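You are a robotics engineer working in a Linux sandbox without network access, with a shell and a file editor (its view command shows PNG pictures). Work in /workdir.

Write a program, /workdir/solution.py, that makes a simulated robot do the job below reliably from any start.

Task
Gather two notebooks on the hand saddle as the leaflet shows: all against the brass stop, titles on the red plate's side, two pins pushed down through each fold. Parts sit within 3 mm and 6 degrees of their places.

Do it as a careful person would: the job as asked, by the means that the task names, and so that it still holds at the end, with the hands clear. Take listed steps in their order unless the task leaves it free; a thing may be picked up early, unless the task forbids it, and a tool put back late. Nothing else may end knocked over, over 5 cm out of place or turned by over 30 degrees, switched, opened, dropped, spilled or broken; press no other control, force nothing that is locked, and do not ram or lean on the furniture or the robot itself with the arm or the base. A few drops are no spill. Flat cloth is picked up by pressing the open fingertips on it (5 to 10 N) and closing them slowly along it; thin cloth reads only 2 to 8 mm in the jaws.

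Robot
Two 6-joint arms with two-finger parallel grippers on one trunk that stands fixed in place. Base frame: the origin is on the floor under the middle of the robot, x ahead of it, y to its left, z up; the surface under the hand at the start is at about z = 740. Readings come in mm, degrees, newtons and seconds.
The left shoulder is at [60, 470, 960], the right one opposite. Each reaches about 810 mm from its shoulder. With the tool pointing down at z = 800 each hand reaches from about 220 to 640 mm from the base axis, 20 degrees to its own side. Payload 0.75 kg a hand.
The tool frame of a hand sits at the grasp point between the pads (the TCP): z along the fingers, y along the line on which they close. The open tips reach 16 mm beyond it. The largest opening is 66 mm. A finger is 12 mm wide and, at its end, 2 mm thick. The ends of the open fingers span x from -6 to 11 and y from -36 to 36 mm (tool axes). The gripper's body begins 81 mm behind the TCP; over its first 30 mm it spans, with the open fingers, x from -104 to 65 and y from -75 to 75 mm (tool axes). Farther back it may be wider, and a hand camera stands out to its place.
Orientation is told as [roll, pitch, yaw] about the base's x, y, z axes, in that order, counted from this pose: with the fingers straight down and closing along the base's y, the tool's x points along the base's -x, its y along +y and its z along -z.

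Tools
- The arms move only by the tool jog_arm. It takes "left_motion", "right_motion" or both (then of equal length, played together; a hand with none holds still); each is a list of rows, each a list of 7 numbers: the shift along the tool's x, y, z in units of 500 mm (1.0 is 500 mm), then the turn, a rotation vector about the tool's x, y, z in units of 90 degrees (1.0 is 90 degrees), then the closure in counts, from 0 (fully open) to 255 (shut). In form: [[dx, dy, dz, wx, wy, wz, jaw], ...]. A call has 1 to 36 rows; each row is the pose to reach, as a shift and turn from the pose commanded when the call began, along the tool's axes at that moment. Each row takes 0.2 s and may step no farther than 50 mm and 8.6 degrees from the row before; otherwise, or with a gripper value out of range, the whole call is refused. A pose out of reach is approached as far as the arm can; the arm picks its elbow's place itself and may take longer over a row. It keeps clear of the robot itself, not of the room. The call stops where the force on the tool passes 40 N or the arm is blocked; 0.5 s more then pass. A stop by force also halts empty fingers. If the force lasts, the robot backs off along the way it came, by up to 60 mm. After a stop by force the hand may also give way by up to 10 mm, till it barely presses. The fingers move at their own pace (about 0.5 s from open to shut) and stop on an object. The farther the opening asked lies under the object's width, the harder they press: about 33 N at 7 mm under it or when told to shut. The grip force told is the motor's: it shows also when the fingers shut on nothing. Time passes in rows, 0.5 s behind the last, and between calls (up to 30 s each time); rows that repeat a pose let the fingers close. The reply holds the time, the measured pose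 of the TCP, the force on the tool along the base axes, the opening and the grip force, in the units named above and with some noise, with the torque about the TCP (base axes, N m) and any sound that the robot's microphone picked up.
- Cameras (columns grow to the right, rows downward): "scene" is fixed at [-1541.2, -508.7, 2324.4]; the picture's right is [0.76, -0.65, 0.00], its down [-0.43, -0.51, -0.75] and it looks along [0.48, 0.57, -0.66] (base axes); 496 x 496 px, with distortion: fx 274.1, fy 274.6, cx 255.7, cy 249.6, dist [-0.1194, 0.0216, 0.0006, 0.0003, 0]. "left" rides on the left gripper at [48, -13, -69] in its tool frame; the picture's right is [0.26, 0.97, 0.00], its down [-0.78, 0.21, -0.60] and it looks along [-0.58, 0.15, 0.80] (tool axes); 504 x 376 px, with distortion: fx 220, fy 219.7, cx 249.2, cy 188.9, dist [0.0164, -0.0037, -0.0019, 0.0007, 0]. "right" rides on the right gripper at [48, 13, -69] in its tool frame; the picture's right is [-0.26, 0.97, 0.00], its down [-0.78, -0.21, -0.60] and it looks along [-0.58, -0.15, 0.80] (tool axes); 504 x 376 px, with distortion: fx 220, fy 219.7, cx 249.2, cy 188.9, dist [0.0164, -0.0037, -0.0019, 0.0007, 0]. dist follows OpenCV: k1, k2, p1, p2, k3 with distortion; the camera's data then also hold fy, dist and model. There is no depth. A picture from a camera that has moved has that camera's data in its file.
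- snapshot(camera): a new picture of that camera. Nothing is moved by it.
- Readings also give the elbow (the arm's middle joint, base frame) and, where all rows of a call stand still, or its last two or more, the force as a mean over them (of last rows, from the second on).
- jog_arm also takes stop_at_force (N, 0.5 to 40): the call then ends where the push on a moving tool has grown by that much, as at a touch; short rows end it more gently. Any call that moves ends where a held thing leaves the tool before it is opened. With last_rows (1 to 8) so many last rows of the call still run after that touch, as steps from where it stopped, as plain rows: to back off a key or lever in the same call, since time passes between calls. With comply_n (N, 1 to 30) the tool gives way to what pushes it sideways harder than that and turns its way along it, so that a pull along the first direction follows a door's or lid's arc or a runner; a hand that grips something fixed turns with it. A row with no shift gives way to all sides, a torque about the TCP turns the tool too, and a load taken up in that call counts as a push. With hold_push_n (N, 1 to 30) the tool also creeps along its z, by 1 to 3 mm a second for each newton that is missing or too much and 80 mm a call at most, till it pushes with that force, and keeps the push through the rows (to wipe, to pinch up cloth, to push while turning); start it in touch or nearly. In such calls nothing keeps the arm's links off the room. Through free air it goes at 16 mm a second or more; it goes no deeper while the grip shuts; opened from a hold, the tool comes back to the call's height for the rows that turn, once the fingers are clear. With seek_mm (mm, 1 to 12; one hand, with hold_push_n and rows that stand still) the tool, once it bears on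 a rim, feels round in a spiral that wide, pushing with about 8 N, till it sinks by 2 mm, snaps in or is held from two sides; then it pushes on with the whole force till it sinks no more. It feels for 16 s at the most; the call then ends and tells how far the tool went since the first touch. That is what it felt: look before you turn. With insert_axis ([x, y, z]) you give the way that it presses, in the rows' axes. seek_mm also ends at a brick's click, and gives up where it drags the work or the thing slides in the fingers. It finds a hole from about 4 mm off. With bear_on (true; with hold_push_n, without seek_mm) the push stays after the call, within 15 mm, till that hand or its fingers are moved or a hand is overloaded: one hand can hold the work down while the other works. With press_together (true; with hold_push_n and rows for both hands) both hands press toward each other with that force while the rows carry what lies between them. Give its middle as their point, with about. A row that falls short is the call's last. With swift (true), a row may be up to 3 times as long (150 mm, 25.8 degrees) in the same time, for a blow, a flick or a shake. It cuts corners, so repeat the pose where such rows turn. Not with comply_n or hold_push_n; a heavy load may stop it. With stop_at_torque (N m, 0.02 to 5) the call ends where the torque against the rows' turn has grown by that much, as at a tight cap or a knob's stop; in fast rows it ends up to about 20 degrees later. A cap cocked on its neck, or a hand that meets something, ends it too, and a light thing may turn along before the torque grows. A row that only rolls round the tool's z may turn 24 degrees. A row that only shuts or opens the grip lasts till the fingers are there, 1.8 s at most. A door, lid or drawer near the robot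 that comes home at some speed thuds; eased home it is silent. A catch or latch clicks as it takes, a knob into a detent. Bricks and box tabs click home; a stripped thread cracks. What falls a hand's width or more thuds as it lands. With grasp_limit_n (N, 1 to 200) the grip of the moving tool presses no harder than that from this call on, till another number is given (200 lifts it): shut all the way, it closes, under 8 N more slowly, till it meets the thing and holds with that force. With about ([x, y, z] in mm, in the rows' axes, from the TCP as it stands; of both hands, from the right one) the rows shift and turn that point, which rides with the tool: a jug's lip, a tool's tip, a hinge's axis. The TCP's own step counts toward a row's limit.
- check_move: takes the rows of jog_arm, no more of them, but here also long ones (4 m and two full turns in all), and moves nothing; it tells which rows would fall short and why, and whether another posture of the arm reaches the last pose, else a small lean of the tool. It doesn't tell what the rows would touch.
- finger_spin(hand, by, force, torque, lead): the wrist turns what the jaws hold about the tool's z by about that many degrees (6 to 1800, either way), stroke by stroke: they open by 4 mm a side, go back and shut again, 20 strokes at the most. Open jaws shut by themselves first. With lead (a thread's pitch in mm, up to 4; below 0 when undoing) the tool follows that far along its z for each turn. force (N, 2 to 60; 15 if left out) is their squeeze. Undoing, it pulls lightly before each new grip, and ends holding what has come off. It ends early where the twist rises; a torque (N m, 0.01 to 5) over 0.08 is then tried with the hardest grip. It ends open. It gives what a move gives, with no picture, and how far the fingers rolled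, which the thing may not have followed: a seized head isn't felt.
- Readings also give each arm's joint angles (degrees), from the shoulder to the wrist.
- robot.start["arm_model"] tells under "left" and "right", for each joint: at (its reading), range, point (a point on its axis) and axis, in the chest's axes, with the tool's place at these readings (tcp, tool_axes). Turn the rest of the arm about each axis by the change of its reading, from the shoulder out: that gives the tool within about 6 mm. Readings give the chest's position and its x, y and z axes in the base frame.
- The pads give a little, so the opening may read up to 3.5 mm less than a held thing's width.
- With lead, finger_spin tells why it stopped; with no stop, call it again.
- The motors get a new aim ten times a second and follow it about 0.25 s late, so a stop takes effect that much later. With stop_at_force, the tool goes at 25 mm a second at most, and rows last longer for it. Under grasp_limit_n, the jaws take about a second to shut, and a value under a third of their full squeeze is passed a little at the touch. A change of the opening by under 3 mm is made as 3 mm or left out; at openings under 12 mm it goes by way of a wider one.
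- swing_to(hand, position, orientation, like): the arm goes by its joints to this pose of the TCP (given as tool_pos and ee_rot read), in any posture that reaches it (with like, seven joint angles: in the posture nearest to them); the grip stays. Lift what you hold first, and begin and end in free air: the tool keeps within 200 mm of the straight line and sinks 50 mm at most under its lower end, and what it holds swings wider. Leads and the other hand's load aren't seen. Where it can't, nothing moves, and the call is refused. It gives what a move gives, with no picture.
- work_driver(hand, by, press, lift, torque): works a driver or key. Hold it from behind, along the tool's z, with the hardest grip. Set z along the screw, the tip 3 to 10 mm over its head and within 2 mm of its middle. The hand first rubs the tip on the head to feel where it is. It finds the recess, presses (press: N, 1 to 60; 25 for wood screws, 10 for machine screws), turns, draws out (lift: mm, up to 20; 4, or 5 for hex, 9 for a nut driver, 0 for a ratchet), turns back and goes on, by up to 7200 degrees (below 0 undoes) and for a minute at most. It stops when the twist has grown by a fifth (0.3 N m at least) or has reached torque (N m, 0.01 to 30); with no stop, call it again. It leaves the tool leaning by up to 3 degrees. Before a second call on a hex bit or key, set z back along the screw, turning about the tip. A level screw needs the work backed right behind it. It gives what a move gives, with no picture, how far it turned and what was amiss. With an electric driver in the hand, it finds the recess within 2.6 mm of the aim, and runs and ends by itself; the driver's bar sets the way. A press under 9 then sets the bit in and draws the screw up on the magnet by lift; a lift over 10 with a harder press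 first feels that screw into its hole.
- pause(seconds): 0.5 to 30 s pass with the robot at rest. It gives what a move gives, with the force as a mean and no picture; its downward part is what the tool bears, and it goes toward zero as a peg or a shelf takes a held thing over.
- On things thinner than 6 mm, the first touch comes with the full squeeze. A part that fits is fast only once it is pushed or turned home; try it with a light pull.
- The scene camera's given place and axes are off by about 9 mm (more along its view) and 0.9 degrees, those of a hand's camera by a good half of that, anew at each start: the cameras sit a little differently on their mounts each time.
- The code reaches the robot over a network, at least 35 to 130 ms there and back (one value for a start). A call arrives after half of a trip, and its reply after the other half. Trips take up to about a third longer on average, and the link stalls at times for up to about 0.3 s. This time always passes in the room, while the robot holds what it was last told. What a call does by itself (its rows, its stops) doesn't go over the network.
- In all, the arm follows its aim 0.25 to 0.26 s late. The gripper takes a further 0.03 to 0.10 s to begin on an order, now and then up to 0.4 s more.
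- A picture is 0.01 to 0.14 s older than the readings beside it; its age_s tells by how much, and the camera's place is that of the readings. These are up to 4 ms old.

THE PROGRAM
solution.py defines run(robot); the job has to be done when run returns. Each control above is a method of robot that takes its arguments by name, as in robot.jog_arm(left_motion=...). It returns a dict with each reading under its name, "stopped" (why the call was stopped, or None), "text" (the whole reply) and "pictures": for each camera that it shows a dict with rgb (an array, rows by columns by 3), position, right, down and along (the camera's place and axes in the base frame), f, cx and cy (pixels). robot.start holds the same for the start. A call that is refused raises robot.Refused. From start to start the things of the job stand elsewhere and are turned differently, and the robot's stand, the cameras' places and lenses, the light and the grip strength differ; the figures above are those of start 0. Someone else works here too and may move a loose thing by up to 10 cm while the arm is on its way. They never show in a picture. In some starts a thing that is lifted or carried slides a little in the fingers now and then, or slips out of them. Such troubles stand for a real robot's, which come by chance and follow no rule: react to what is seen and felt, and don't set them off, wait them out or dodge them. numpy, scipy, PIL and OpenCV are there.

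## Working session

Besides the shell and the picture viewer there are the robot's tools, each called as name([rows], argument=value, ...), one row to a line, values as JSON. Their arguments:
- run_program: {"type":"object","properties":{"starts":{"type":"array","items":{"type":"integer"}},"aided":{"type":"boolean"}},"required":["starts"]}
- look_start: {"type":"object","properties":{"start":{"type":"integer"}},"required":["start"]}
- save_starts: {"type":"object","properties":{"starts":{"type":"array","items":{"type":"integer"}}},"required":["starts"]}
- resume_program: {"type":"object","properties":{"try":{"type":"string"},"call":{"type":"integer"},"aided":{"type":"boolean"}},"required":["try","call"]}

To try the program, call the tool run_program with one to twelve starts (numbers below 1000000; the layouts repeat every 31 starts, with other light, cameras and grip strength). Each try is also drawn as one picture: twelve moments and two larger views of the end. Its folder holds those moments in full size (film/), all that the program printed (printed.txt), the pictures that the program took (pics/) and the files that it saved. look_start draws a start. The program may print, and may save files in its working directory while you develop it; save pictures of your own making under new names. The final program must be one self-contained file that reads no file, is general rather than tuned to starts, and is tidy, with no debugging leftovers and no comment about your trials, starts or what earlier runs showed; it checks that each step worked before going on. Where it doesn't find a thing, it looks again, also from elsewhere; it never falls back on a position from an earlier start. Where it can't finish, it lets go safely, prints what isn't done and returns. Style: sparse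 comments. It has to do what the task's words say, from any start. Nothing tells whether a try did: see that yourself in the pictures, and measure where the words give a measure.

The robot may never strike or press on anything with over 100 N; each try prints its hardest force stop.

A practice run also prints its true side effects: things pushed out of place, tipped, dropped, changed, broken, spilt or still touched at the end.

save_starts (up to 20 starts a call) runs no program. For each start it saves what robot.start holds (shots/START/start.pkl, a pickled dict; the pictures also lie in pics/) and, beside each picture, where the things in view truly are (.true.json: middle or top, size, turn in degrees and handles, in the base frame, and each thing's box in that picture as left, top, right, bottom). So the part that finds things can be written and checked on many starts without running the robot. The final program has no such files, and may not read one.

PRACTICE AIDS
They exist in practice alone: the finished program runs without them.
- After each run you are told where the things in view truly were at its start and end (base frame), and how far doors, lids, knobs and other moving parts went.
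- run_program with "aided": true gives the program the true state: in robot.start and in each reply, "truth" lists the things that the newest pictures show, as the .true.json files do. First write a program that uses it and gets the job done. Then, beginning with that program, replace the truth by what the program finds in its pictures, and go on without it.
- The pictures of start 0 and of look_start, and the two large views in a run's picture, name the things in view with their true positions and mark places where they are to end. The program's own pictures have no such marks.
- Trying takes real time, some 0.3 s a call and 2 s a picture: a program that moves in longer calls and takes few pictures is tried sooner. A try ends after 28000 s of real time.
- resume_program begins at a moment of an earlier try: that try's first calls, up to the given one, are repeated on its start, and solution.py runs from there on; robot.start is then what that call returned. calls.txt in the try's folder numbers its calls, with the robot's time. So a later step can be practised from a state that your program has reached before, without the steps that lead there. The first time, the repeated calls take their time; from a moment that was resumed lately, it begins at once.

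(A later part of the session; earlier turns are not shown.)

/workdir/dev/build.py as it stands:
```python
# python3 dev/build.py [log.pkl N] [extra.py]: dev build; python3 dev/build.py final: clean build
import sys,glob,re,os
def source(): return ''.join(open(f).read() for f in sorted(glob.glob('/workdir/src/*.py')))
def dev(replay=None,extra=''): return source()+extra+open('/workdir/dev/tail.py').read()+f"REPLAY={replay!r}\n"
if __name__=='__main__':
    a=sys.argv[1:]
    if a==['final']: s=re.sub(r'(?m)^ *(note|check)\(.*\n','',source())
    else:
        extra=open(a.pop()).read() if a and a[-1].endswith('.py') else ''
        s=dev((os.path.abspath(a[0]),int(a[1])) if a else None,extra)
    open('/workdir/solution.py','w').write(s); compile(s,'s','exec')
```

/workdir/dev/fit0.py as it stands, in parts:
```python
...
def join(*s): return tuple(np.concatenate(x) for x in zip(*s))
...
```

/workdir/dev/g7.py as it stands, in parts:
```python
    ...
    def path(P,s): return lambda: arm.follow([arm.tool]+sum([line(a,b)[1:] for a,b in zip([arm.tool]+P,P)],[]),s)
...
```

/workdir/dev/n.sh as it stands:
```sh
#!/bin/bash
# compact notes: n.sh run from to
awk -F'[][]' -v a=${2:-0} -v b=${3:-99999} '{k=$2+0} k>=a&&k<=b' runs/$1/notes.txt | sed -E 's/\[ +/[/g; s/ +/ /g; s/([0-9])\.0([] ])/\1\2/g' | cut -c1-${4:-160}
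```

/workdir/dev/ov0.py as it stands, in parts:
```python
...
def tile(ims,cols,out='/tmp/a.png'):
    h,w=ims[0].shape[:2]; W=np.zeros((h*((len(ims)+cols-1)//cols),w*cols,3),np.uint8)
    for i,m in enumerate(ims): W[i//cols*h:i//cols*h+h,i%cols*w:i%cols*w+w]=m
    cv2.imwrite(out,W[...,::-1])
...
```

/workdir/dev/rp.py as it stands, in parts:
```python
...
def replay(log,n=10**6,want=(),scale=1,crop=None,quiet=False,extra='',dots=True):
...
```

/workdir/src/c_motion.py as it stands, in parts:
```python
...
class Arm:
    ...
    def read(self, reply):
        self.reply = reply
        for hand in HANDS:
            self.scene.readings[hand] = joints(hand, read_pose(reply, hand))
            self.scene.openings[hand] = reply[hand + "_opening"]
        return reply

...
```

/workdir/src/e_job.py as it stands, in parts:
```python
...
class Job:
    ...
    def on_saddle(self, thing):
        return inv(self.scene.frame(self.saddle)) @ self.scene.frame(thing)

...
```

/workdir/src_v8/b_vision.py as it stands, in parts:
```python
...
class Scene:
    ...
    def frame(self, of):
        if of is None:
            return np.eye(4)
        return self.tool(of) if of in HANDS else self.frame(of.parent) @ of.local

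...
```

run_program(starts=[32,36,40,45], aided=true)

```text
start 32: the program ran to its end; ended at 1558 s after 1054 calls; force stops 1, the hardest at 40 N; side effects: none; picture: runs/040_start32/film.png
truly, at the start (base frame, mm): gathering saddle middle [541.0, 4.0, 824.0], turned 105.0 degrees; white folded section middle [312.0, 288.0, 795.0], turned -80.0 degrees; white folded section middle [603.0, -272.0, 788.0], turned 71.0 degrees; yellow folded section middle [286.0, -140.0, 788.0], turned -92.0 degrees; yellow folded section middle [613.0, 280.0, 788.0], turned 70.0 degrees; blue folded section middle [441.0, 286.0, 795.0], turned -90.0 degrees; blue folded section middle [323.0, -347.0, 795.0], turned -54.0 degrees; teal folded cover middle [344.0, 112.0, 795.0], turned 9.0 degrees; purple folded cover middle [441.0, -312.0, 795.0], turned 88.0 degrees; red register pin middle [314.0, 21.0, 782.0], turned -90.0 degrees; red register pin middle [314.0, -29.0, 782.0], turned -90.0 degrees; red register pin middle [369.0, 21.0, 782.0], turned -90.0 degrees; red register pin middle [369.0, -29.0, 782.0], turned -90.0 degrees; gathering board middle [440.0, -4.0, 757.0], turned -90.0 degrees
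truly, at the end (base frame, mm): gathering saddle middle [541.0, 4.0, 824.0], turned 105.0 degrees; white folded section middle [522.0, 76.0, 836.0], turned -75.0 degrees; white folded section middle [560.0, -67.0, 836.0], turned 105.0 degrees; yellow folded section middle [560.0, -67.0, 840.0], turned 105.0 degrees; yellow folded section middle [522.0, 76.0, 840.0], turned 105.0 degrees; blue folded section middle [522.0, 76.0, 844.0], turned -75.0 degrees; blue folded section middle [560.0, -67.0, 844.0], turned -75.0 degrees; teal folded cover middle [560.0, -68.0, 848.0], turned 105.0 degrees; purple folded cover middle [522.0, 76.0, 848.0], turned 105.0 degrees; red register pin middle [551.0, -33.0, 879.0], turned -125.0 degrees; red register pin middle [530.0, 41.0, 879.0], turned -58.0 degrees; red register pin middle [569.0, -101.0, 879.0], turned -116.0 degrees; red register pin middle [512.0, 109.0, 879.0], turned -63.0 degrees; address label middle [519.0, 655.0, 816.0], turned -90.0 degrees; brown mailer right inner wall middle [404.0, 694.0, 741.0], turned to -0.0 degrees (shut 90.0, open 0.0)
truly, parts that move: brown mailer right inner wall turns from 90 (shut) to 0 (open) degrees: -0 at the start, -0 to -0 on the way, -0 at the end; brown mailer right wall top turns from 90 (shut) to 0 (open) degrees: -0 at the start, -0 to -0 on the way, -0 at the end; brown mailer right outer wall turns from 90 (shut) to 0 (open) degrees: -0 at the start, -0 to -0 on the way, -0 at the end; brown mailer right front ear turns from 90 (shut) to 0 (open) degrees: -0 at the start, -0 to -0 on the way, -0 at the end
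GOOD 12 bad

start 36: the program ran to its end; ended at 1272 s after 830 calls; force stops 0; side effects: none; picture: runs/040_start36/film.png
truly, at the start (base frame, mm): gathering saddle middle [578.0, 68.0, 824.0], turned 118.0 degrees; white folded section middle [374.0, 365.0, 795.0], turned -88.0 degrees; white folded section middle [623.0, -238.0, 795.0], turned -92.0 degrees; yellow folded section middle [383.0, -79.0, 795.0], turned 85.0 degrees; yellow folded section middle [646.0, 410.0, 788.0], turned -82.0 degrees; blue folded section middle [504.0, 439.0, 795.0], turned 101.0 degrees; blue folded section middle [361.0, -316.0, 795.0], turned -70.0 degrees; teal folded cover middle [333.0, 169.0, 788.0], turned -97.0 degrees; purple folded cover middle [513.0, -348.0, 795.0], turned -60.0 degrees; red register pin middle [361.0, 68.0, 782.0], turned -88.0 degrees; red register pin middle [363.0, 18.0, 782.0], turned -88.0 degrees; red register pin middle [416.0, 70.0, 782.0], turned -88.0 degrees; red register pin middle [418.0, 20.0, 782.0], turned -88.0 degrees; gathering board middle [488.0, 48.0, 757.0], turned -88.0 degrees
truly, at the end (base frame, mm): gathering saddle middle [578.0, 68.0, 824.0], turned 118.0 degrees; white folded section middle [542.0, 133.0, 836.0], turned -62.0 degrees; white folded section middle [613.0, 2.0, 836.0], turned -62.0 degrees; yellow folded section middle [613.0, 2.0, 840.0], turned 118.0 degrees; yellow folded section middle [542.0, 133.0, 840.0], turned 118.0 degrees; blue folded section middle [542.0, 133.0, 844.0], turned -62.0 degrees; blue folded section middle [613.0, 2.0, 844.0], turned 118.0 degrees; teal folded cover middle [613.0, 2.0, 848.0], turned 118.0 degrees; purple folded cover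 middle [542.0, 133.0, 848.0], turned 118.0 degrees; red register pin middle [558.0, 103.0, 879.0], turned -82.0 degrees; red register pin middle [525.0, 164.0, 879.0], turned -61.0 degrees; red register pin middle [596.0, 33.0, 879.0], turned -59.0 degrees; red register pin middle [492.0, -40.0, 758.0], turned -22.0 degrees
truly, parts that move: brown mailer right inner wall turns from 90 (shut) to 0 (open) degrees: -0 at the start, -0 to -0 on the way, -0 at the end; brown mailer right outer wall turns from 90 (shut) to 0 (open) degrees: -0 at the start, -0 to -0 on the way, -0 at the end; brown mailer right front ear turns from 90 (shut) to 0 (open) degrees: -0 at the start, -0 to -0 on the way, -0 at the end; brown mailer right back ear turns from 90 (shut) to 0 (open) degrees: 0 at the start, 0 to 0 on the way, 0 at the end; brown mailer right lid wing turns from 90 (shut) to 0 (open) degrees: 0 at the start, 0 to 0 on the way, 0 at the end
Not done, as a pin or its hole cannot be reached. Still to place: red pin
GOOD 11 bad red[-55 127   6]a90

start 40: the program ran to its end; ended at 469 s after 361 calls; force stops 0; side effects: none; picture: runs/040_start40/film.png
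truly, at the start (base frame, mm): gathering saddle middle [538.0, -16.0, 824.0], turned -70.0 degrees; white folded section middle [346.0, 304.0, 795.0], turned -91.0 degrees; white folded section middle [589.0, -259.0, 795.0], turned 178.0 degrees; yellow folded section middle [336.0, -165.0, 795.0], turned -91.0 degrees; yellow folded section middle [574.0, 339.0, 795.0], turned -142.0 degrees; blue folded section middle [450.0, 272.0, 795.0], turned -91.0 degrees; blue folded section middle [329.0, -365.0, 795.0], turned -114.0 degrees; teal folded cover middle [302.0, 134.0, 795.0], turned 102.0 degrees; purple folded cover middle [458.0, -331.0, 795.0], turned -88.0 degrees; red register pin middle [319.0, 9.0, 782.0], turned -91.0 degrees; red register pin middle [318.0, -41.0, 782.0], turned -91.0 degrees; red register pin middle [374.0, 8.0, 782.0], turned -91.0 degrees; red register pin middle [373.0, -42.0, 782.0], turned -91.0 degrees; gathering board middle [444.0, -18.0, 757.0], turned -91.0 degrees
truly, at the end (base frame, mm): gathering saddle middle [537.0, -14.0, 824.0], turned -70.0 degrees; white folded section middle [345.0, 305.0, 795.0], turned -91.0 degrees; white folded section middle [563.0, -83.0, 836.0], turned 110.0 degrees; yellow folded section middle [336.0, -165.0, 795.0], turned -91.0 degrees; yellow folded section middle [573.0, 339.0, 795.0], turned -142.0 degrees; blue folded section middle [450.0, 273.0, 795.0], turned -91.0 degrees; blue folded section middle [329.0, -365.0, 795.0], turned -114.0 degrees; teal folded cover middle [302.0, 135.0, 795.0], turned 102.0 degrees; purple folded cover middle [457.0, -330.0, 795.0], turned -88.0 degrees; red register pin middle [318.0, 10.0, 782.0], turned -91.0 degrees; red register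 pin middle [317.0, -40.0, 782.0], turned -91.0 degrees; red register pin middle [373.0, 9.0, 782.0], turned -91.0 degrees; red register pin middle [372.0, -41.0, 782.0], turned -91.0 degrees; address label middle [519.0, 705.0, 816.0], turned -90.0 degrees
Not done, as a fold does not come up to the stop. Still to place: white section, white section, yellow section, yellow section, blue section, blue section, teal cover, purple cover, red pin, red pin, red pin, red pin
GOOD 1 bad white[-365  -71   43]a21 yellow[  73 -241   43]a21 yellow[-319  155   43]a72 blue[-299   16   43]a21

start 45: the program ran to its end; ended at 1040 s after 653 calls; force stops 1, the hardest at 40 N; side effects: none; picture: runs/040_start45/film.png
truly, at the start (base frame, mm): gathering saddle middle [646.0, 137.0, 824.0], turned -96.0 degrees; white folded section middle [456.0, 427.0, 795.0], turned -91.0 degrees; white folded section middle [674.0, -273.0, 795.0], turned -49.0 degrees; yellow folded section middle [451.0, -43.0, 795.0], turned -91.0 degrees; yellow folded section middle [679.0, 431.0, 795.0], turned -95.0 degrees; blue folded section middle [561.0, 396.0, 795.0], turned -91.0 degrees; blue folded section middle [431.0, -268.0, 795.0], turned 122.0 degrees; teal folded cover middle [450.0, 235.0, 795.0], turned -71.0 degrees; purple folded cover middle [555.0, -184.0, 795.0], turned -91.0 degrees; red register pin middle [432.0, 131.0, 782.0], turned -90.0 degrees; red register pin middle [432.0, 81.0, 782.0], turned -90.0 degrees; red register pin middle [487.0, 131.0, 782.0], turned -90.0 degrees; red register pin middle [487.0, 81.0, 782.0], turned -90.0 degrees; gathering board middle [558.0, 106.0, 757.0], turned -91.0 degrees
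truly, at the end (base frame, mm): gathering saddle middle [646.0, 137.0, 824.0], turned -96.0 degrees; white folded section middle [653.0, 211.0, 836.0], turned -96.0 degrees; white folded section middle [639.0, 63.0, 836.0], turned 84.0 degrees; yellow folded section middle [639.0, 63.0, 840.0], turned -96.0 degrees; yellow folded section middle [653.0, 211.0, 840.0], turned -96.0 degrees; blue folded section middle [653.0, 211.0, 844.0], turned -96.0 degrees; blue folded section middle [639.0, 63.0, 844.0], turned -96.0 degrees; teal folded cover middle [654.0, 211.0, 848.0], turned -96.0 degrees; purple folded cover middle [639.0, 63.0, 848.0], turned -96.0 degrees; red register pin middle [651.0, 177.0, 879.0], turned -96.0 degrees; red register pin middle [657.0, 245.0, 879.0], turned -65.0 degrees
truly, parts that move: brown mailer right inner wall turns from 90 (shut) to 0 (open) degrees: -0 at the start, -0 to -0 on the way, -0 at the end; brown mailer right outer wall turns from 90 (shut) to 0 (open) degrees: -0 at the start, -0 to -0 on the way, -0 at the end; brown mailer right front ear turns from 90 (shut) to 0 (open) degrees: -0 at the start, -0 to -0 on the way, -0 at the end; brown mailer right back ear turns from 90 (shut) to 0 (open) degrees: 0 at the start, 0 to 0 on the way, 0 at the end; brown mailer right lid wing turns from 90 (shut) to 0 (open) degrees: 0 at the start, 0 to 0 on the way, 0 at the end
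GOOD 8 bad
```

```bash
cd /workdir; python3 dev/s.py 040; dev/n.sh 040_start40 50 110 170
```

```text
040_start32 $|37 wR1 ~6ss STOP108|112 wL2s|158 yL*13>......... LEFT223 !224 yellow section was stopped on its way!$$$|283 yL*13>...... LEFT331. LEFT339.. LEFT346......... LEFT406... LEFT422.... LEFT451.. LEFT466 !468 yellow section does not stay in fingers!$$$|525 yL3 ~3s|561 yR*7>.|578 yR4 ~3(30.0/27.6)s|610 bR2 pass9s|647 bL1s|683 pR3>|702 pL3s|735 tL*6>.|752 tR3 pass8 ~5s|797 PL0 MISS|903 PR1|942 PL0|1016 PR0 END1054 cpu207 :: GOOD 12 bad
040_start36 |19 wR*17>..|39 wR14 ~5s|79 wL2s|114 yL*10> LEFT125.....|154 yL2 ~8s|195 yR*16>..|219 yR14s|267 bR14 ~7s|310 bL4 ~6s|345 pR3>|363 pL2 ov-7s|400 tL16>|418 tR14 ~6s|460 PL0|494 PL2|535 PL0|572 PR3 MISS MISS MISS MISS !680 a pin is not down in its hole!$$|723 PNinf !723 a pin or its hole cannot be reached!$$|764 PNinf !764 a pin or its hole cannot be reached!$|787 PNinf !787 a pin or its hole cannot be reached!$$|828 PNinf !828 a pin or its hole cannot be reached! END830 cpu187 :: Not done, as a pin or its hole cannot be reached. Still to place: red pin / GOOD 11 bad red[-55 127   6]a90
040_start40 |19 wR*5>..|40 wR2(26.6/21.9)ssssssssss END361 cpu27 :: ue section, blue section, teal cover, purple cover, red pin, red pin, red pin, red pin / GOOD 1 bad white[-365  -71   43]a21 yellow[  73 -241   43]a21 yellow[-319  155   43]a72 blue[-299   16   43]a21
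040_start45 |19 wR*27>........|80 wR4s|117 wL2s STOP147|151 yL*14>.|169 yL2 ~3s|202 yR*7>. LEFT219...|240 yR4s|275 bR4 ~5s|308 bL2 !320 blue section has shifted in fingers!$$$|384 bL2s|417 tL2s|450 pR3 pass13s|484 PL3|524 PL1|559 PL3|604 PL0 END653 cpu120 :: GOOD 8 bad
[51] held white sup0.98/55 S0.00/0 est[261.4 -79.6 92.3] rpy[-2.4 -0.5 -6.9] true[255.9 -80.4 92] y-7 t1 hand[77.8 -16.1 32] F[1.3 0.4 -4.9] o0.4
[53] held white sup0.98/55 S1.00/2 est[104.1 -3.7 189.7] rpy[-2.4 -0.1 0.2] true[98.2 -4.9 189] y0 t1 hand[78.5 -16.7 32.8] F[-12.8 -4.3 -1.1] o0.4
[53] saddle 2 1.0
[54] saddle 117 0.74
[56] held white sup1.00/55 S0.70/20 est[106.7 -1.2 139] rpy[-1.7 0.1 -0.1] true[101.5 -1.8 138] y0 t0 hand[77.7 -16.2 32.7] F[2.7 0.2 2.1] o0.4
[58] held white sup1.00/55 S0.66/47 est[105.5 -0.7 105.4] rpy[-1.9 -0.2 -0.2] true[100.2 -2.4 105] y0 t0 hand[78.2 -17.1 32.1] F[2.3 0.5 3.2] o0.4
[62] left white sup1.00/50 S0.72/96 est[100.6 -0 84] rpy[-0.1 -0 0] true[95.9 0.2 84] y0 t0
[62] slide plan white section right 0 along13 across-31 off73 cam-1
[64] pick white sup0.89/47 S0.15/13 est[96.3 0.1 84] rpy[-0.2 -0 0] true[91.8 0.7 84] y0 t0
[66] pick white sup0.97/66 S0.48/21 est[96.4 0.1 84] rpy[-0.2 -0 0] true[91.8 0.7 84] y0 t0
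[68] pick white sup0.95/64 S0.13/15 est[90.8 0 84] rpy[-0 -0 0] true[86.4 0.5 84] y0 t0
[69] z0 -0.5
[70] z1 -0.2 [-4.5 -3.9 1.5]
[72] odd steel0.34/56
[72] pick white sup1.00/45 S0.34/56 est[78.3 0.1 84] rpy[-0.1 -0 0] true[73.4 -0.1 84] y0 t0
[72] pushed 2.3 short 5.4 gap 4.3
[74] odd steel0.23/61
[74] pick white sup1.00/55 S0.23/61 est[78 0.2 84] rpy[-0.2 -0 0] true[73.4 -0.1 84] y0 t0
[74] z0 0.2
[75] z1 0.6 [-5.6 -4.4 2.3]
[77] odd steel0.36/56
[77] pick white sup0.98/46 S0.36/56 est[78.2 0.1 84] rpy[-0.1 -0 0] true[74.7 0.5 84] y0 t0
[77] pushed 3.3 short 5.9 gap 4.2
[79] odd steel0.20/61
[79] pick white sup0.98/55 S0.20/61 est[77.6 0.2 84] rpy[-0.2 -0 0] true[73.7 0.8 84] y0 t0
[79] z0 0.4
[80] z1 0.7 [-5 -3.8 2.6]
[82] odd steel0.32/47
[82] pick white sup0.98/48 S0.32/47 est[78.6 0.1 84] rpy[-0.1 -0 0] true[74.7 0.5 84] y0 t0
[82] pushed 4.3 short 6.1 gap 4.6
[84] odd steel0.39/61
[84] pick white sup0.98/57 S0.39/61 est[78.9 0.2 84] rpy[-0.2 -0 0] true[75.6 0.1 84] y0 t0
[84] z0 -0.3
[85] z1 -3 [-7.5 -8.4 1]
[87] odd steel0.43/56
[87] pick white sup1.00/48 S0.43/56 est[78.9 0.1 84] rpy[-0.1 -0 0] true[75.6 0.1 84] y0 t0
[87] pushed 5.3 short 17.7 gap 4.9
[88] slide plan white section right 0 along13 across-31 off73 cam-1
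[90] odd steel0.39/46
[90] pick white sup1.00/39 S0.39/46 est[79.4 0 84] rpy[-0 -0 0] true[75.6 0.1 84] y0 t0
[92] odd steel0.40/58
[92] pick white sup0.98/55 S0.40/58 est[79.2 0.1 84] rpy[-0.1 -0 0] true[75.6 0.1 84] y0 t0
[92] z0 0.5
[93] z1 -0.6 [-6.7 -4.3 1.8]
[95] pick white sup0.93/54 S0.67/46 est[84.8 0.2 84] rpy[-0.2 -0 0] true[81.9 -0 84] y0 t0
[95] pushed 2.3 short 4.2 gap 10.8
[97] pick white sup0.89/65 S0.56/64 est[84.8 0.2 84] rpy[-0.2 -0 0] true[81.9 -0 84] y0 t0
[99] z0 -0.1
[100] z1 -0 [-6.3 -4 2.3]
[102] odd steel0.27/45
[102] pick white sup1.00/45 S0.27/45 est[77.9 0.1 84] rpy[-0.1 -0 0] true[74.7 0.5 84] y0 t0
[102] pushed 3.3 short 4.4 gap 3.9
[104] odd steel0.22/58
[104] pick white sup0.98/55 S0.22/58 est[77.6 0.2 84] rpy[-0.2 -0 0] true[74.7 0.5 84] y0 t0
[105] z0 0.2
[106] z1 0.1 [-5.2 -3.7 0.4]
[108] odd steel0.24/58
[108] pick white sup0.98/47 S0.24/58 est[76.7 0.1 84] rpy[-0.1 -0 0] true[74.3 -0.4 84] y0 t0
[108] pushed 3.3 short 7.2 gap 2.7
[110] odd steel0.38/61
[110] pick white sup1.00/56 S0.38/61 est[76.6 0.2 84] rpy[-0.2 -0 0] true[74.3 -0.4 84] y0 t0
```

```bash
cd /workdir && cat dev/rp.py; dev/n.sh 040_start40 0 50 170
```

```text
# offline replay: python3 dev/rp.py log.pkl [scale cols call...] -> overlays of the looks that ended at these calls
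import sys; sys.path[:0]=['/workdir','/workdir/dev']
import build; from ov0 import tile
def replay(log,n=10**6,want=(),scale=1,crop=None,quiet=False,extra='',dots=True):
    G={}; exec(build.dev((log,n),extra),G); ims={}; np=G['np']; cv2=G['cv2']
    if quiet: G['note']=lambda *a:None
    lk=G['Job'].look
    def look(job,arm,thing=None,*a,**k):
        v=lk(job,arm,thing,*a,**k); sc=job.scene; c=len(G['REC'].log); G['JOB']=job; G['VIEW']=v
        if c in want:
            P=sc.outline(v,[t for t in sc.things if t.tracked or t is thing]).points; px=v.project(P); im=(v.image+(1-v.clear[...,None])*(0,0,40)).clip(0,255).astype(np.uint8)
            if crop:
                a=np.clip(v.project(sc.frame(thing)[:3,3]).astype(int)-crop//2,0,v.size-crop); im=im[a[1]:a[1]+crop,a[0]:a[0]+crop]; px=px-a
            im=cv2.resize(im,None,fx=scale,fy=scale,interpolation=cv2.INTER_CUBIC)
            for a in px if dots else (): cv2.circle(im,tuple(((a+.5)*scale*16-8).astype(int)),10,(255,0,255),-1,cv2.LINE_AA,4)
            im=np.ascontiguousarray(im[::-1,::-1]); cv2.putText(im,str(c),(5,20),0,.6,(255,255,0),2); ims[c]=im
        return v
    G['Job'].look=look; G['run'](None)
    return G,[ims[c] for c in want if c in ims]
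if __name__=='__main__':
    import os
    a=sys.argv; want=[int(x) for x in a[4:]]
    G,ims=replay(a[1],max(want) if want else 10**6,want,float(a[2]) if want else 1,quiet=bool(want),crop=int(os.environ.get('CROP',0)))
    if ims: tile(ims,int(a[3]))
[19] survey [4.9, 0.8, 2.1] [1.6, 1.6, 1.6, 1.6, 1.6, 1.6, 1.6, 1.5, 1.3, 1.4, 1.4, 1.5, 1.5]
[19] plan white section 1 right 4.9 False SPINE along-30 across-0 off4 cam+1 [-0 -0 -6.7 260.4 -78.6 0]
[21] pick white sup1.00/43 S0.64/107 est[251 -35.6 44.2] rpy[-0.1 0.1 68.3] true[245.8 -35.2 43] y68 t0
[23] pick white sup1.00/54 S0.60/75 est[251.5 -35.7 43.6] rpy[-0 0.2 68.3] true[245.8 -35.2 43] y68 t0
[25] odd steel0.33/61
[25] pick white sup0.99/73 S0.33/61 est[251.3 -35.8 43.6] rpy[-0.1 0.2 68.3] true[245.8 -35.2 43] y68 t0
[26] pinch 0 -2.2:5.9
[28] odd steel0.36/69
[28] pick white sup1.00/60 S0.36/69 est[252.1 -36.7 43.8] rpy[-0.1 0.2 68.2] true[246.7 -35.5 43] y68 t0
[33] pinch 0.2 1.1:4.1
[34] lifted 4.1
[34] glide True
[40] set white sup0.93/45 S0.45/91 est[260.2 -77.9 43.8] rpy[-0.1 -0 -6.8] true[255.1 -76.9 43] y-7 t0
[40] plan white section 1 right 1.7 True LEAF along32 across-20 off65 cam-1 [0 0 0 106 -0 48]
[42] pick white sup0.96/54 S0.00/0 est[259.6 -77.3 43.8] rpy[-0.4 -0.9 -6.6] true[255.1 -76.9 43] y-7 t0
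[44] pick white sup0.98/56 S0.00/0 est[260 -77.2 43.5] rpy[-0.5 -0.4 -6.8] true[255.1 -76.9 43] y-7 t0
[46] pick white sup0.98/51 S0.00/0 est[260.7 -77.3 43.5] rpy[-0.5 0.2 -6.9] true[255.1 -76.9 43] y-7 t0
[48] leaf 0.4
```

```bash
cd /workdir && OMP_NUM_THREADS=1 python3 dev/rp.py runs/040_start40/log.pkl 1.4 2 21 54 62 74
```

```text
(no output)
```

View /tmp/a.png

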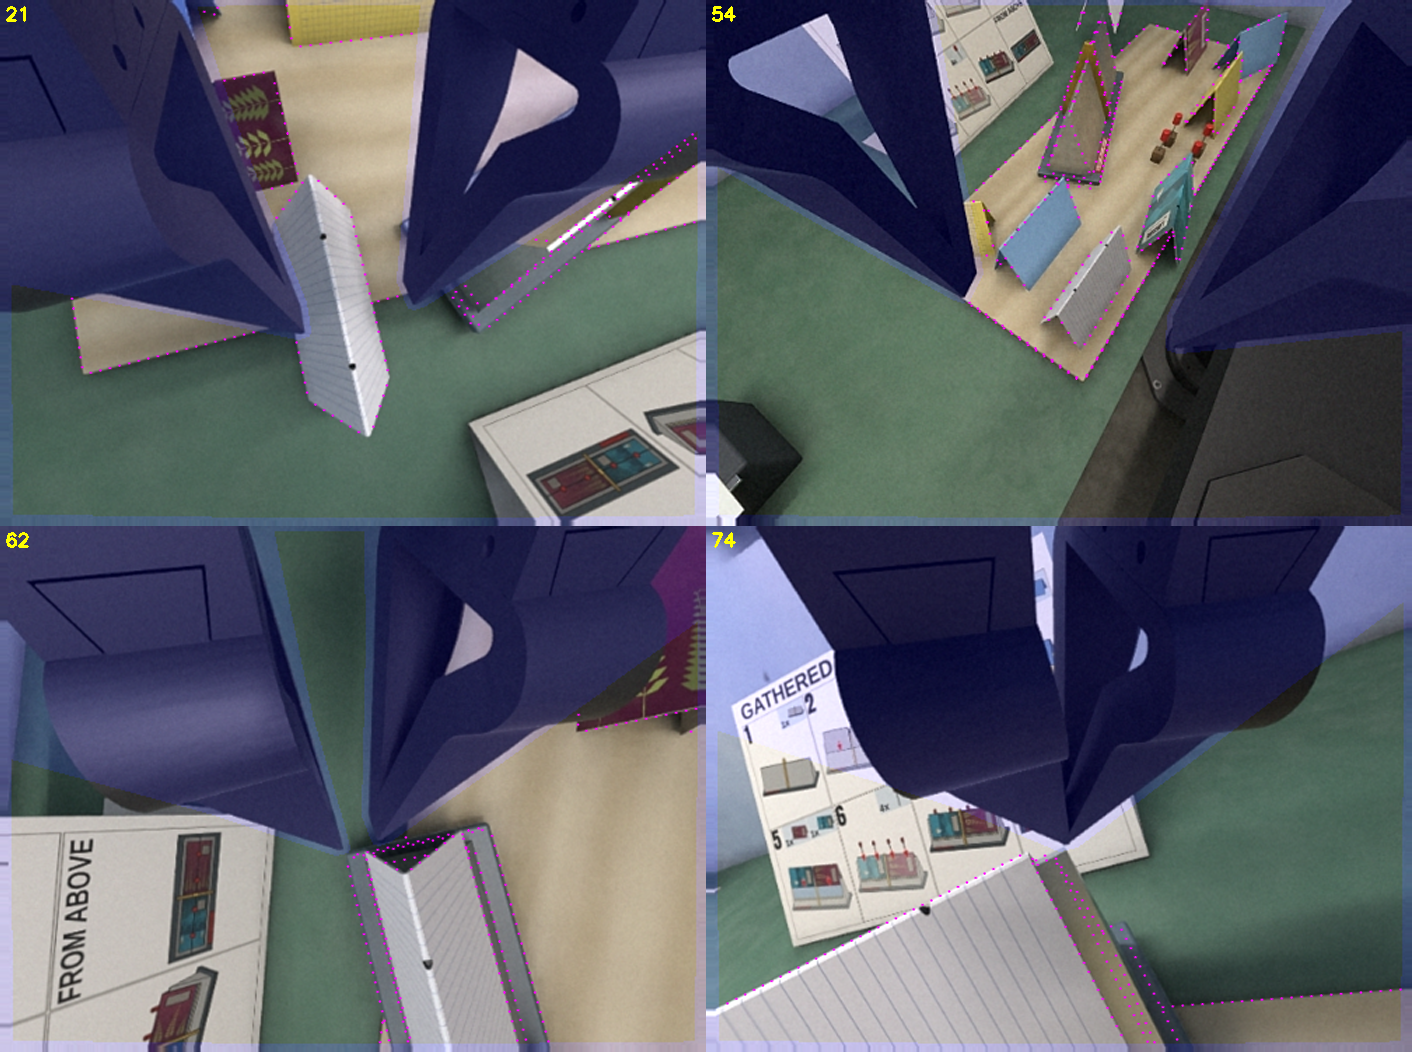

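```bash
cd /workdir && dev/n.sh 040_start36 572 725 125 | grep -v "helper\|odd\|pick\|held"
```

```text
[572] pin plan -109 right 2.7 along-8 across50 off-109 cam-1
[582] grip 11.7
[586] saddle 7 1.0
[587] saddle 132 0.83
[588] post [219.2 6.7 109.4] own [-0.2 10 -0]
[592] near 19 0.96/27 tip [-0.3 -6.4 8.1] 0 err[-1 -0.6 0.1] tilt4/4
[595] near 20 1.00/27 tip [-0.5 -2.2 8.9] 0.5 err[-0.9 -0.5 -0.1] tilt3/2
[599] near 20 1.00/27 tip [0 -1 6.6] -2.5 err[-0.9 -0.4 -0.4] tilt3/2
[602] sunk 16 0.92/25 tip [0.3 -0.8 -11.3] 0.1 err[-0.6 -0.7 -0.3] tilt2/1
[605] deep 11 1.00/18 tip [-0 -2.7 -22.4] 2 err[-0.5 -1.6 -0.4] tilt2/0
[605] MISS [-0.5 0]
[608] near 20 1.00/27 tip [-2.1 1.2 8] -2 err[-0.7 -0.8 -0] tilt2/3
[615] near 19 1.00/26 tip [-0.9 -1.9 3.5] -0.9 err[-0.5 -1.5 -0.5] tilt1/3
[618] near 20 1.00/27 tip [-1 -0.5 9.3] -1.6 err[-0.6 -0.5 0.3] tilt2/3
[621] sunk 20 1.00/27 tip [-1.6 -0.2 -4.7] 3.1 err[-0.2 -1.4 0.3] tilt3/4
[621] MISS [-1.4 0.9]
[624] near 19 0.96/27 tip [0.2 -3.2 12.1] 0.5 err[-0.1 -1 0.1] tilt0/1
[632] near 20 0.93/28 tip [-1.9 -0.7 1] -2.9 err[-0.6 -0.9 -0] tilt1/2
[638] near 20 0.96/28 tip [-1.9 -0.8 9.4] -2.2 err[-0.8 -0.7 0.4] tilt1/1
[641] sunk 20 0.93/28 tip [-1.9 0.3 -4.2] 4.6 err[0.2 -0.2 -0.2] tilt1/2
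[641] MISS [-2.3 0.5]
[644] near 20 0.96/28 tip [-0.8 -0.8 14.2] -1.6 err[0.2 -0.3 0.2] tilt0/1
[648] near 20 0.96/28 tip [0.1 -1.6 6.8] 1 err[-0.6 -0.4 0.8] tilt0/1
[653] near 19 0.93/28 tip [0.2 -2.6 10.8] 2.5 err[0.2 -0.6 -0.2] tilt1/2
[657] near 19 0.89/28 tip [-0.2 -1.7 9.4] -0.8 err[-0.6 -0.7 0.4] tilt1/2
[660] sunk 16 0.83/24 tip [-0.9 -2.3 -12.1] 1.3 err[-0.3 -1.6 -0.1] tilt1/3
[663] deep 13 0.86/21 tip [-0.9 -2.7 -18.7] 0.1 err[0.3 -1.8 0.3] tilt1/2
[663] MISS [-0.4 0.2]
[666] near 18 0.85/27 tip [-1.7 0.7 6.8] -3 err[0.1 -0.4 -0.3] tilt2/3
[669] sunk 17 0.96/25 tip [-1.9 2.1 -13] 0.6 err[0.4 -1 -0.1] tilt3/5
[672] deep 15 0.87/23 tip [-2.2 0.2 -15.3] 2.4 err[-1.5 -2.9 -1.4] tilt1/2
[676] full 0 1.00/7 tip [3.5 2.8 -43.9] 5.4 err[-1 -7.4 -1] tilt4/15
[679] done red sup0.00/30 S0.85/34 est[-108.8 0.1 126.3] rpy[0 -0.1 -0] true[-39.4 0.5 127] y3 t2
[680] TROUBLE a pin is not down in its hole
[701] survey [3.3, 6.7, 9.7] [1.1, 1.6, 1.6, 1.6, 1.6, 1.7, 1.6, 1.6, 1.4, 1.5, 1.5, 1.5, 1.5]
[719] survey [3.3, 6.7, 9.7] [1.2, 1.6, 1.6, 1.6, 1.6, 1.7, 1.6, 1.6, 1.4, 1.5, 1.5, 1.5, 1.6]
[723] inspect [4.3, 2.7, 2.6, 2.9] [501.6 -15.4 759.2] [3.8 9.2 -0]
[723] stray red sup0.89/38 S0.48/142 est[-55.1 126.7 7.3] rpy[4.3 89.7 -46.5] true[-55 126.6 6] y40 t90
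[723] pin plan -109 None inf None
[723] TROUBLE a pin or its hole cannot be reached
```

```bash
cd /workdir && for r in 040_start32 040_start45 040_start36; do dev/n.sh $r 0 9999 125 | grep -E "post|sunk|deep|full|MISS|done" | awk -F'[][]' '$2<572||"'$r'"!="040_start36"' | cut -c1-105; done
```

```text
[814] post [-128.8 130.7 50.9] own [8 6 0]
[865] sunk 10 0.74/23 tip [-0.9 0.2 -1.7] 7.2 err[0.3 0.4 0.2] tilt2/1
[865] MISS [0.5 0]
[892] sunk 11 0.82/22 tip [2.2 1 -10.5] 2.6 err[0.8 0.5 0.5] tilt3/1
[895] deep 6 0.72/18 tip [0.9 0.4 -20.6] -0.6 err[0.3 0.5 0.4] tilt0/0
[899] full 0 0.62/8 tip [-1.2 -0.9 -42.1] 7.8 err[-0.9 0.4 -0.1] tilt1/2
[902] done red sup0.93/28 S0.87/53 est[38.2 1.2 126.5] rpy[-0.1 -0.1 0] true[39.6 0.8 127] y17 t2
[918] post [212 55.5 109.9] own [-4.4 9 -0]
[931] sunk 12 1.00/24 tip [0 -0.6 -9.2] 3.9 err[0.1 -0.9 -0.2] tilt1/2
[934] deep 7 0.95/20 tip [0.5 -1 -20.2] 0.2 err[-0.1 0.1 -0.2] tilt0/1
[938] full 0 1.00/11 tip [1.4 -1.9 -42.2] 5.9 err[0.4 -0.5 -0.2] tilt1/2
[941] done red sup1.00/26 S0.96/27 est[-38.4 0.9 126.3] rpy[-0.3 0.8 -0] true[-38.3 -0.1 127] y-50 t3
[955] post [-189.5 111.3 108.7] own [6.8 7.3 -0]
[1005] sunk 9 0.78/18 tip [0.7 0.2 -10.3] 2.5 err[0.4 0.1 0.7] tilt1/1
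[1008] deep 7 0.93/15 tip [0.5 -0.4 -19.6] 1.4 err[0.9 -0.2 1.4] tilt0/0
[1012] full 0 1.00/8 tip [-0.3 -0.6 -41.4] 8.3 err[0.3 -0.3 0.6] tilt1/2
[1015] done red sup1.00/24 S0.71/77 est[108.7 -0.5 127.1] rpy[-0.2 0.2 -0] true[108.7 -0.1 127] y12 t2
[1033] post [219.2 -1.4 109.7] own [-2.8 9.6 -0]
[1040] sunk 10 1.00/19 tip [-0.1 0.2 -10.8] 2.2 err[-0.2 -0.3 0.2] tilt1/2
[1043] deep 7 1.00/16 tip [0.9 -1.8 -19.6] 1.5 err[-0 0.5 0.4] tilt1/1
[1047] full 0 1.00/8 tip [0.3 -3.7 -42.8] 7.1 err[0.1 -1.7 -0.8] tilt1/2
[1050] done red sup0.96/24 S0.67/43 est[-108.3 0.7 125.8] rpy[-0.1 0.4 0] true[-108.7 0.1 127] y-41 t3
[499] post [231.5 -38.6 62] own [-0.7 -10 -0]
[513] sunk 19 0.97/29 tip [-0.1 -0.7 -6.1] 2.9 err[0.8 -0.6 0.9] tilt0/1
[516] deep 9 0.84/19 tip [0.4 0.9 -22.9] 1.6 err[0.1 -0.2 1.1] tilt2/1
[520] full 0 0.91/11 tip [0.4 1.4 -42] 4.7 err[0.4 -0.3 -0.1] tilt1/2
[523] done red sup1.00/28 S1.00/31 est[39.4 0.4 127.5] rpy[0.1 -0.1 -0] true[39.1 1.1 127] y53 t2
[541] post [231.5 -38.5 62.2] own [-2.3 -9.7 -0]
[548] sunk 13 1.00/24 tip [-1.4 -1 -10.5] 2.7 err[-0.2 -0.3 0.5] tilt1/1
[551] deep 8 1.00/19 tip [-0.4 0.3 -21.9] 0 err[-0.2 0.4 0.1] tilt0/0
[555] full 0 1.00/11 tip [-0 0.7 -42.2] 8.9 err[0.2 -0.5 -0.2] tilt1/1
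[558] done red sup1.00/26 S0.93/28 est[-40.5 0.5 126.6] rpy[0.2 -0.3 -0] true[-40.3 0.8 127] y0 t2
[573] post [156.4 -70.1 88.2] own [-3.9 -9.2 -0]
[593] sunk 19 1.00/27 tip [0.5 -0.5 -10.8] 1.5 err[0.4 -1.6 0.2] tilt1/1
[596] deep 11 0.95/20 tip [0.6 0.9 -22.1] 2.3 err[0.8 -0.7 0.9] tilt1/0
[600] full 0 1.00/8 tip [1 0.9 -41.9] 5 err[0.4 -0.8 0.1] tilt0/1
[603] done red sup0.97/32 S0.00/5 est[110.6 0.1 127.1] rpy[0.2 0.1 0] true[109.4 1.4 127] y34 t2
[619] post [267.6 -120.3 74.4] own [-0.6 -10 -0]
[639] sunk 13 1.00/21 tip [-0.8 -1 -9.4] 3.4 err[-0.3 0.7 -0.4] tilt1/0
[642] deep 8 1.00/16 tip [-0.6 0 -21.2] 2.7 err[0.2 -0.3 -0.2] tilt1/1
[646] full 0 1.00/8 tip [0.4 0.5 -42.7] 6.6 err[-0.2 0.7 -0.7] tilt0/0
[649] done red sup1.00/24 S0.74/35 est[-108.7 0.9 126.1] rpy[0.7 0 0] true[-108.6 -0.3 127] y31 t0
[476] post [-133.2 126.1 50.8] own [8.5 5.3 -0]
[483] sunk 9 0.94/18 tip [1 -0.1 -12.3] -0.6 err[-1 -0.2 -0.3] tilt1/1
[486] deep 4 0.79/14 tip [0.8 -0.6 -20.1] -0.1 err[-1.3 -0.3 -0.1] tilt1/0
[490] full 0 1.00/7 tip [0.9 1.2 -42.2] 10.3 err[0.7 0.5 -0.2] tilt2/0
[493] done red sup0.92/24 S0.94/72 est[39.4 0.6 125.2] rpy[0.4 -0 0] true[40.3 1.2 127] y-20 t3
[510] post [-133.1 126.2 50.9] own [8.7 5 -0]
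[524] sunk 11 0.80/20 tip [2.1 0.4 -16.5] -0.7 err[-0.2 -0.3 -0.6] tilt4/1
[527] deep 10 0.82/17 tip [0.9 -0.1 -22.3] -2.2 err[-0 -0.1 -0.4] tilt1/2
[531] full 0 0.57/7 tip [-1.5 -1.2 -43.1] 6.6 err[-1.1 -0.2 -1.1] tilt1/2
[534] done red sup0.87/30 S0.85/27 est[-39 0.3 126.3] rpy[-0.2 -0.1 0] true[-38.5 0.1 127] y3 t3
[551] post [-161.4 87.1 50.8] own [7.4 6.8 -0]
[561] sunk 8 0.69/16 tip [1.8 1.4 -12.5] 1.1 err[-0.7 -1.1 -0.5] tilt3/2
[564] deep 6 0.93/14 tip [1.1 0.1 -22] -0.5 err[-0.2 -0.4 -0] tilt1/1
[568] full 0 1.00/7 tip [-1.5 -1 -42.6] 8.2 err[-1.3 -1.5 -0.6] tilt1/0
[571] done red sup0.96/24 S0.80/88 est[108.7 0.2 125.2] rpy[-0.3 0.1 -0] true[109.2 0.8 127] y1 t2
```

```bash
cd /workdir && dev/n.sh 040_start36 590 680 125 | grep "helper" | cut -c1-70 | tail -22; cat > /tmp/v1.py <<'EOF'
import sys; sys.path[:0]=['/workdir','/workdir/dev']
import rp; from ov0 import tile
import cv2,numpy as np,pickle
G,ims=rp.replay(sys.argv[1],max(map(int,sys.argv[4:])),[int(x) for x in sys.argv[4:]],int(sys.argv[3]),crop=int(sys.argv[2]),quiet=True)
tile(ims,4)
EOF
sed -i 's/v.project(sc.frame(thing)\[:3,3\])/v.project(G["apply"](sc.frame(thing),(0,0,-35*(thing.kind=="pin"))))/' dev/rp.py; time OMP_NUM_THREADS=1 python3 /tmp/v1.py runs/040_start36/log.pkl 84 4 601 604 668 671 675 669 672 676
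```

```text
[594] helper 6 0.71/17 [-0.4 -1.3 9.3]
[598] helper 8 0.79/14 [0 -0.1 7.4]
[601] helper 4 0.71/14 [0.5 -0.1 -11]
[604] helper 3 0.82/11 [0.4 -2.5 -21.4]
[607] helper 6 0.85/13 [1.5 1.2 8]
[614] helper 5 0.75/12 [-1 -1 3.2]
[617] helper 6 0.75/12 [-1.1 0.3 4.6]
[620] helper 5 0.60/15 [-1.3 0.1 -4.1]
[623] helper 7 0.71/14 [0.1 -2 12.5]
[631] helper 7 0.86/14 [-2.3 0.1 1.7]
[637] helper 7 0.79/14 [-1.9 -0.3 10]
[640] helper 6 0.92/12 [-2.1 0.6 -3.9]
[643] helper 7 0.80/15 [-0.1 -0.4 14.3]
[647] helper 8 0.86/14 [0.2 -0.7 7.3]
[652] helper 7 0.81/16 [0.4 -1.6 11.4]
[656] helper 7 0.73/15 [-0.1 -0.7 9.1]
[659] helper 5 0.82/11 [-0.9 -1.7 -11.3]
[662] helper 3 0.73/11 [-0.8 -2.2 -18.2]
[665] helper 6 0.77/13 [-3.1 1.3 7.6]
[668] helper 5 0.85/13 [-1.9 2.4 -12.4]
[671] helper 4 0.83/12 [-1.3 0.9 -14.1]
[675] helper 15 0.00/0 [4.2 1 -44.6]
real	2m19.739s
user	2m19.843s
sys	0m0.393s
```

View /tmp/a.png

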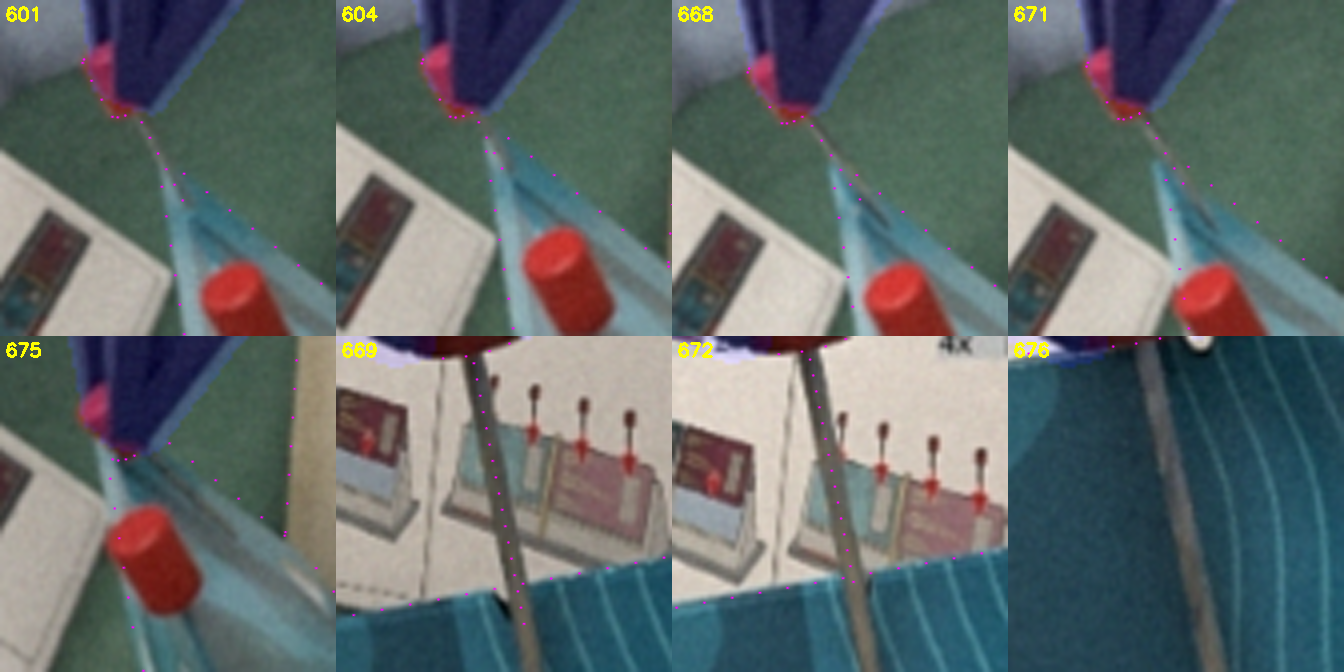

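```bash
cd /workdir && rm -rf src_v8 && cp -r src src_v8 && cat > dev/dump.py <<'EOF'
# python3 dev/dump.py SRC RUN : pickles the looks at held pins near the saddle
import sys,glob,pickle; sys.path[:0]=['/workdir','/workdir/dev']
import build
src,run=sys.argv[1:3]
build.source=lambda:''.join(open(f).read() for f in sorted(glob.glob(f'/workdir/{src}/*.py')))
G={}; exec(build.dev((f'runs/{run}/log.pkl',10**6)),G); G['note']=lambda *a:None; np=G['np']; out=[]
lk=G['Job'].look
def look(job,arm,thing=None,*a,**k):
    v=lk(job,arm,thing,*a,**k); sc=job.scene
    if thing and thing.kind=='pin' and thing.parent in G['HANDS']:
        tip=G['apply'](job.on_saddle(thing),(0,0,-60))
        if abs(tip[1])<25 and tip[2]<139+15:
            t=G['true_thing'](thing,sc); s=G['true_thing'](job.saddle,sc)
            out.append(dict(call=len(G['REC'].log),own=arm.held is thing,image=v.image.astype(np.uint8),clear=v.clear,camera=v.camera,f=v.f,centre=v.centre,wood=v.wood,pin=sc.frame(thing),saddle=sc.frame(job.saddle),tip=tip,true=t,S=s))
    return v
G['Job'].look=look; G['run'](None)
pickle.dump(out,open(f'/tmp/pins_{run}.pkl','wb')); print(run,len(out),len(G['REC'].log))
EOF
export OMP_NUM_THREADS=1; (for r in 040_start36 040_start45; do python3 dev/dump.py src_v8 $r; done; python3 dev/dump.py src_v7 035_start0; python3 dev/dump.py src_v7 035_start10) 2>&1 | tail -8 & (python3 dev/dump.py src_v8 040_start32; for r in 036_start5 036_start17 036_start18; do python3 dev/dump.py src_v7 $r; done) 2>&1 | tail -8; wait
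```

```text
Not done, as a pin or its hole cannot be reached. Still to place: red pin
040_start36 74 829
040_start45 44 652
035_start0 108 703
035_start10 40 584
040_start32 68 1053
DIVERGED at 397 jog_arm swing_to
036_start5 0 397
DIVERGED at 344 jog_arm swing_to
036_start17 0 344
DIVERGED at 495 jog_arm swing_to
036_start18 0 495
```

```bash
cd /workdir && dev/n.sh 040_start32 158 345 150 | grep -v "pick\|odd" | cut -c1-120 | head -50;  dev/n.sh 040_start32 70 112 150 | grep -v "odd"
```

```text
[158] plan yellow section 1 left 13.1 False SPINE along-20 across12 off5 cam-1 [0 0.1 -5.3 265.4 -87.9 -0.7]
[169] pinch 0 1.3:2.9
[176] pinch -0.2 4.5:2.9
[183] pinch -0.2 9.7:0.0
[190] pinch -0.2 11.2:0.0
[197] pinch -0.2 8.9:0.3
[204] pinch -0.2 6.5:0.0
[211] pinch -0.2 -2.0:5.8
[218] pinch 0.1 -10.6:12.5
[221] pinch 0.6 3.3:4.1
[222] lifted 3.5
[222] glide True
[223] STOPPED stopped in row 6 (left hand): the held thing left the tool; the commanded pose is now the measured one
[224] TROUBLE the yellow section was stopped on its way
[247] survey [8.3, 8.7, 6.1] [1.1, 1.7, 1.6, 1.2, 1.5, 1.7, 1.6, 1.2, 1.5, 0.0, 0.0, 0.0, 0]
[265] survey [8.3, 11.8, 9.1] [1.2, 1.7, 1.6, 1.5, 1.6, 1.7, 1.7, 1.6, 1.5, 1.5, 1.5, 0.0, 0]
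[283] survey [8.3, 18.3, 13.5] [1.2, 1.7, 1.6, 1.6, 1.6, 1.7, 1.7, 1.7, 1.5, 1.6, 1.6, 1.5, 1.5]
[283] plan yellow section 1 left 13.4 False SPINE along20 across12 off-5 cam+1 [0.1 0 -15.5 261.9 -90.1 -1.2]
[292] pinch 0.6 0.6:2.6
[299] pinch -0.6 0.3:3.5
[306] pinch -0.6 0.7:3.2
[313] pinch -0.6 -2.2:5.5
[318] pinch -0.4 0.6:2.6
[324] pinch -1 -2.1:4.9
[331] STOPPED stopped in row 4 (left hand): the held thing left the tool; the commanded pose is now the measured one
[332] pinch -1 5.0:0.0
[339] STOPPED stopped in row 7 (left hand): the held thing left the tool; the commanded pose is now the measured one
[340] pinch -1 3.2:0.0
[345] pinch -1 -1.0:4.9
[70] z0 -0.5
[71] z1 -1.3 [-7.2 -4.6 1.9]
[73] pick white sup0.94/36 S0.59/46 est[-75.4 -0 84] rpy[0 0 0] true[-73.8 -0.9 84] y0 t0
[73] pushed 2.3 short 5.2 gap 1.4
[75] pick white sup0.96/48 S0.56/66 est[-75.4 -0.1 84] rpy[0.1 0 0] true[-73.8 -0.9 84] y0 t0
[80] z0 -0.3
[81] z1 -1.1 [-8.7 -5.2 0.4]
[83] pick white sup0.97/35 S0.57/47 est[-75.6 -0.1 84] rpy[0.1 0 0] true[-74.7 -0.7 84] y0 t0
[83] pushed 2.3 short 2.6 gap 1.6
[85] pick white sup0.98/48 S0.48/65 est[-75.5 -0.1 84] rpy[0.1 0 0] true[-73.8 -0.9 84] y0 t0
[85] z0 -0.4
[86] z1 -0.9 [-8 -4.6 0.9]
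[88] pick white sup0.97/34 S0.63/46 est[-75.3 -0.1 84] rpy[0.1 0 0] true[-73.8 -0.9 84] y0 t0
[88] pushed 2.3 short 4.2 gap 1.3
[90] pick white sup1.00/49 S0.55/64 est[-75.2 -0.1 84] rpy[0.1 0 0] true[-73.8 -0.9 84] y0 t0
[91] z0 0.3
[92] z1 -0.6 [-7.7 -5.7 0.6]
[94] pick white sup0.97/37 S0.53/47 est[-75.6 -0.1 84] rpy[0.1 0 0] true[-74.7 -0.7 84] y0 t0
[94] pushed 2.3 short 4.6 gap 1.6
[95] slide plan white section right 0 along-13 across31 off-73 cam+1
[97] pick white sup0.92/25 S0.54/39 est[-75.3 -0.1 84] rpy[0 0 0] true[-73.8 -0.9 84] y0 t0
[99] pick white sup0.96/47 S0.49/65 est[-75.3 -0.1 84] rpy[0.1 0.1 0] true[-73.8 -0.9 84] y0 t0
[100] z0 0.3
[101] z1 -0.8 [-8.9 -6.5 0.9]
[103] pick white sup0.94/33 S0.57/44 est[-75.8 -0.1 84] rpy[0 0 0] true[-74.7 -0.7 84] y0 t0
[103] pushed 2.3 short 4.2 gap 1.8
[105] pick white sup0.98/49 S0.54/63 est[-75.9 -0.1 84] rpy[0.1 0 0] true[-74.7 -0.7 84] y0 t0
[107] z0 -0.1
[108] STOPPED stopped in row 7 (right hand): the force on the tool passed its limit at 40 N (the readings are from after the stop); the commanded pose
[109] z1 -0.8 [3.8 0.8 -0.3]
[111] pick white sup0.97/35 S0.88/49 est[-73.6 -0.1 84] rpy[0.1 0 0] true[-73.8 -0.9 84] y0 t0
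[111] pushed 2.3 short 5.9 gap -0.4
[112] plan white section 1 left 2.1 True LEAF along-32 across20 off-65 cam+1 [-0 0 180 106 -0 48]
```

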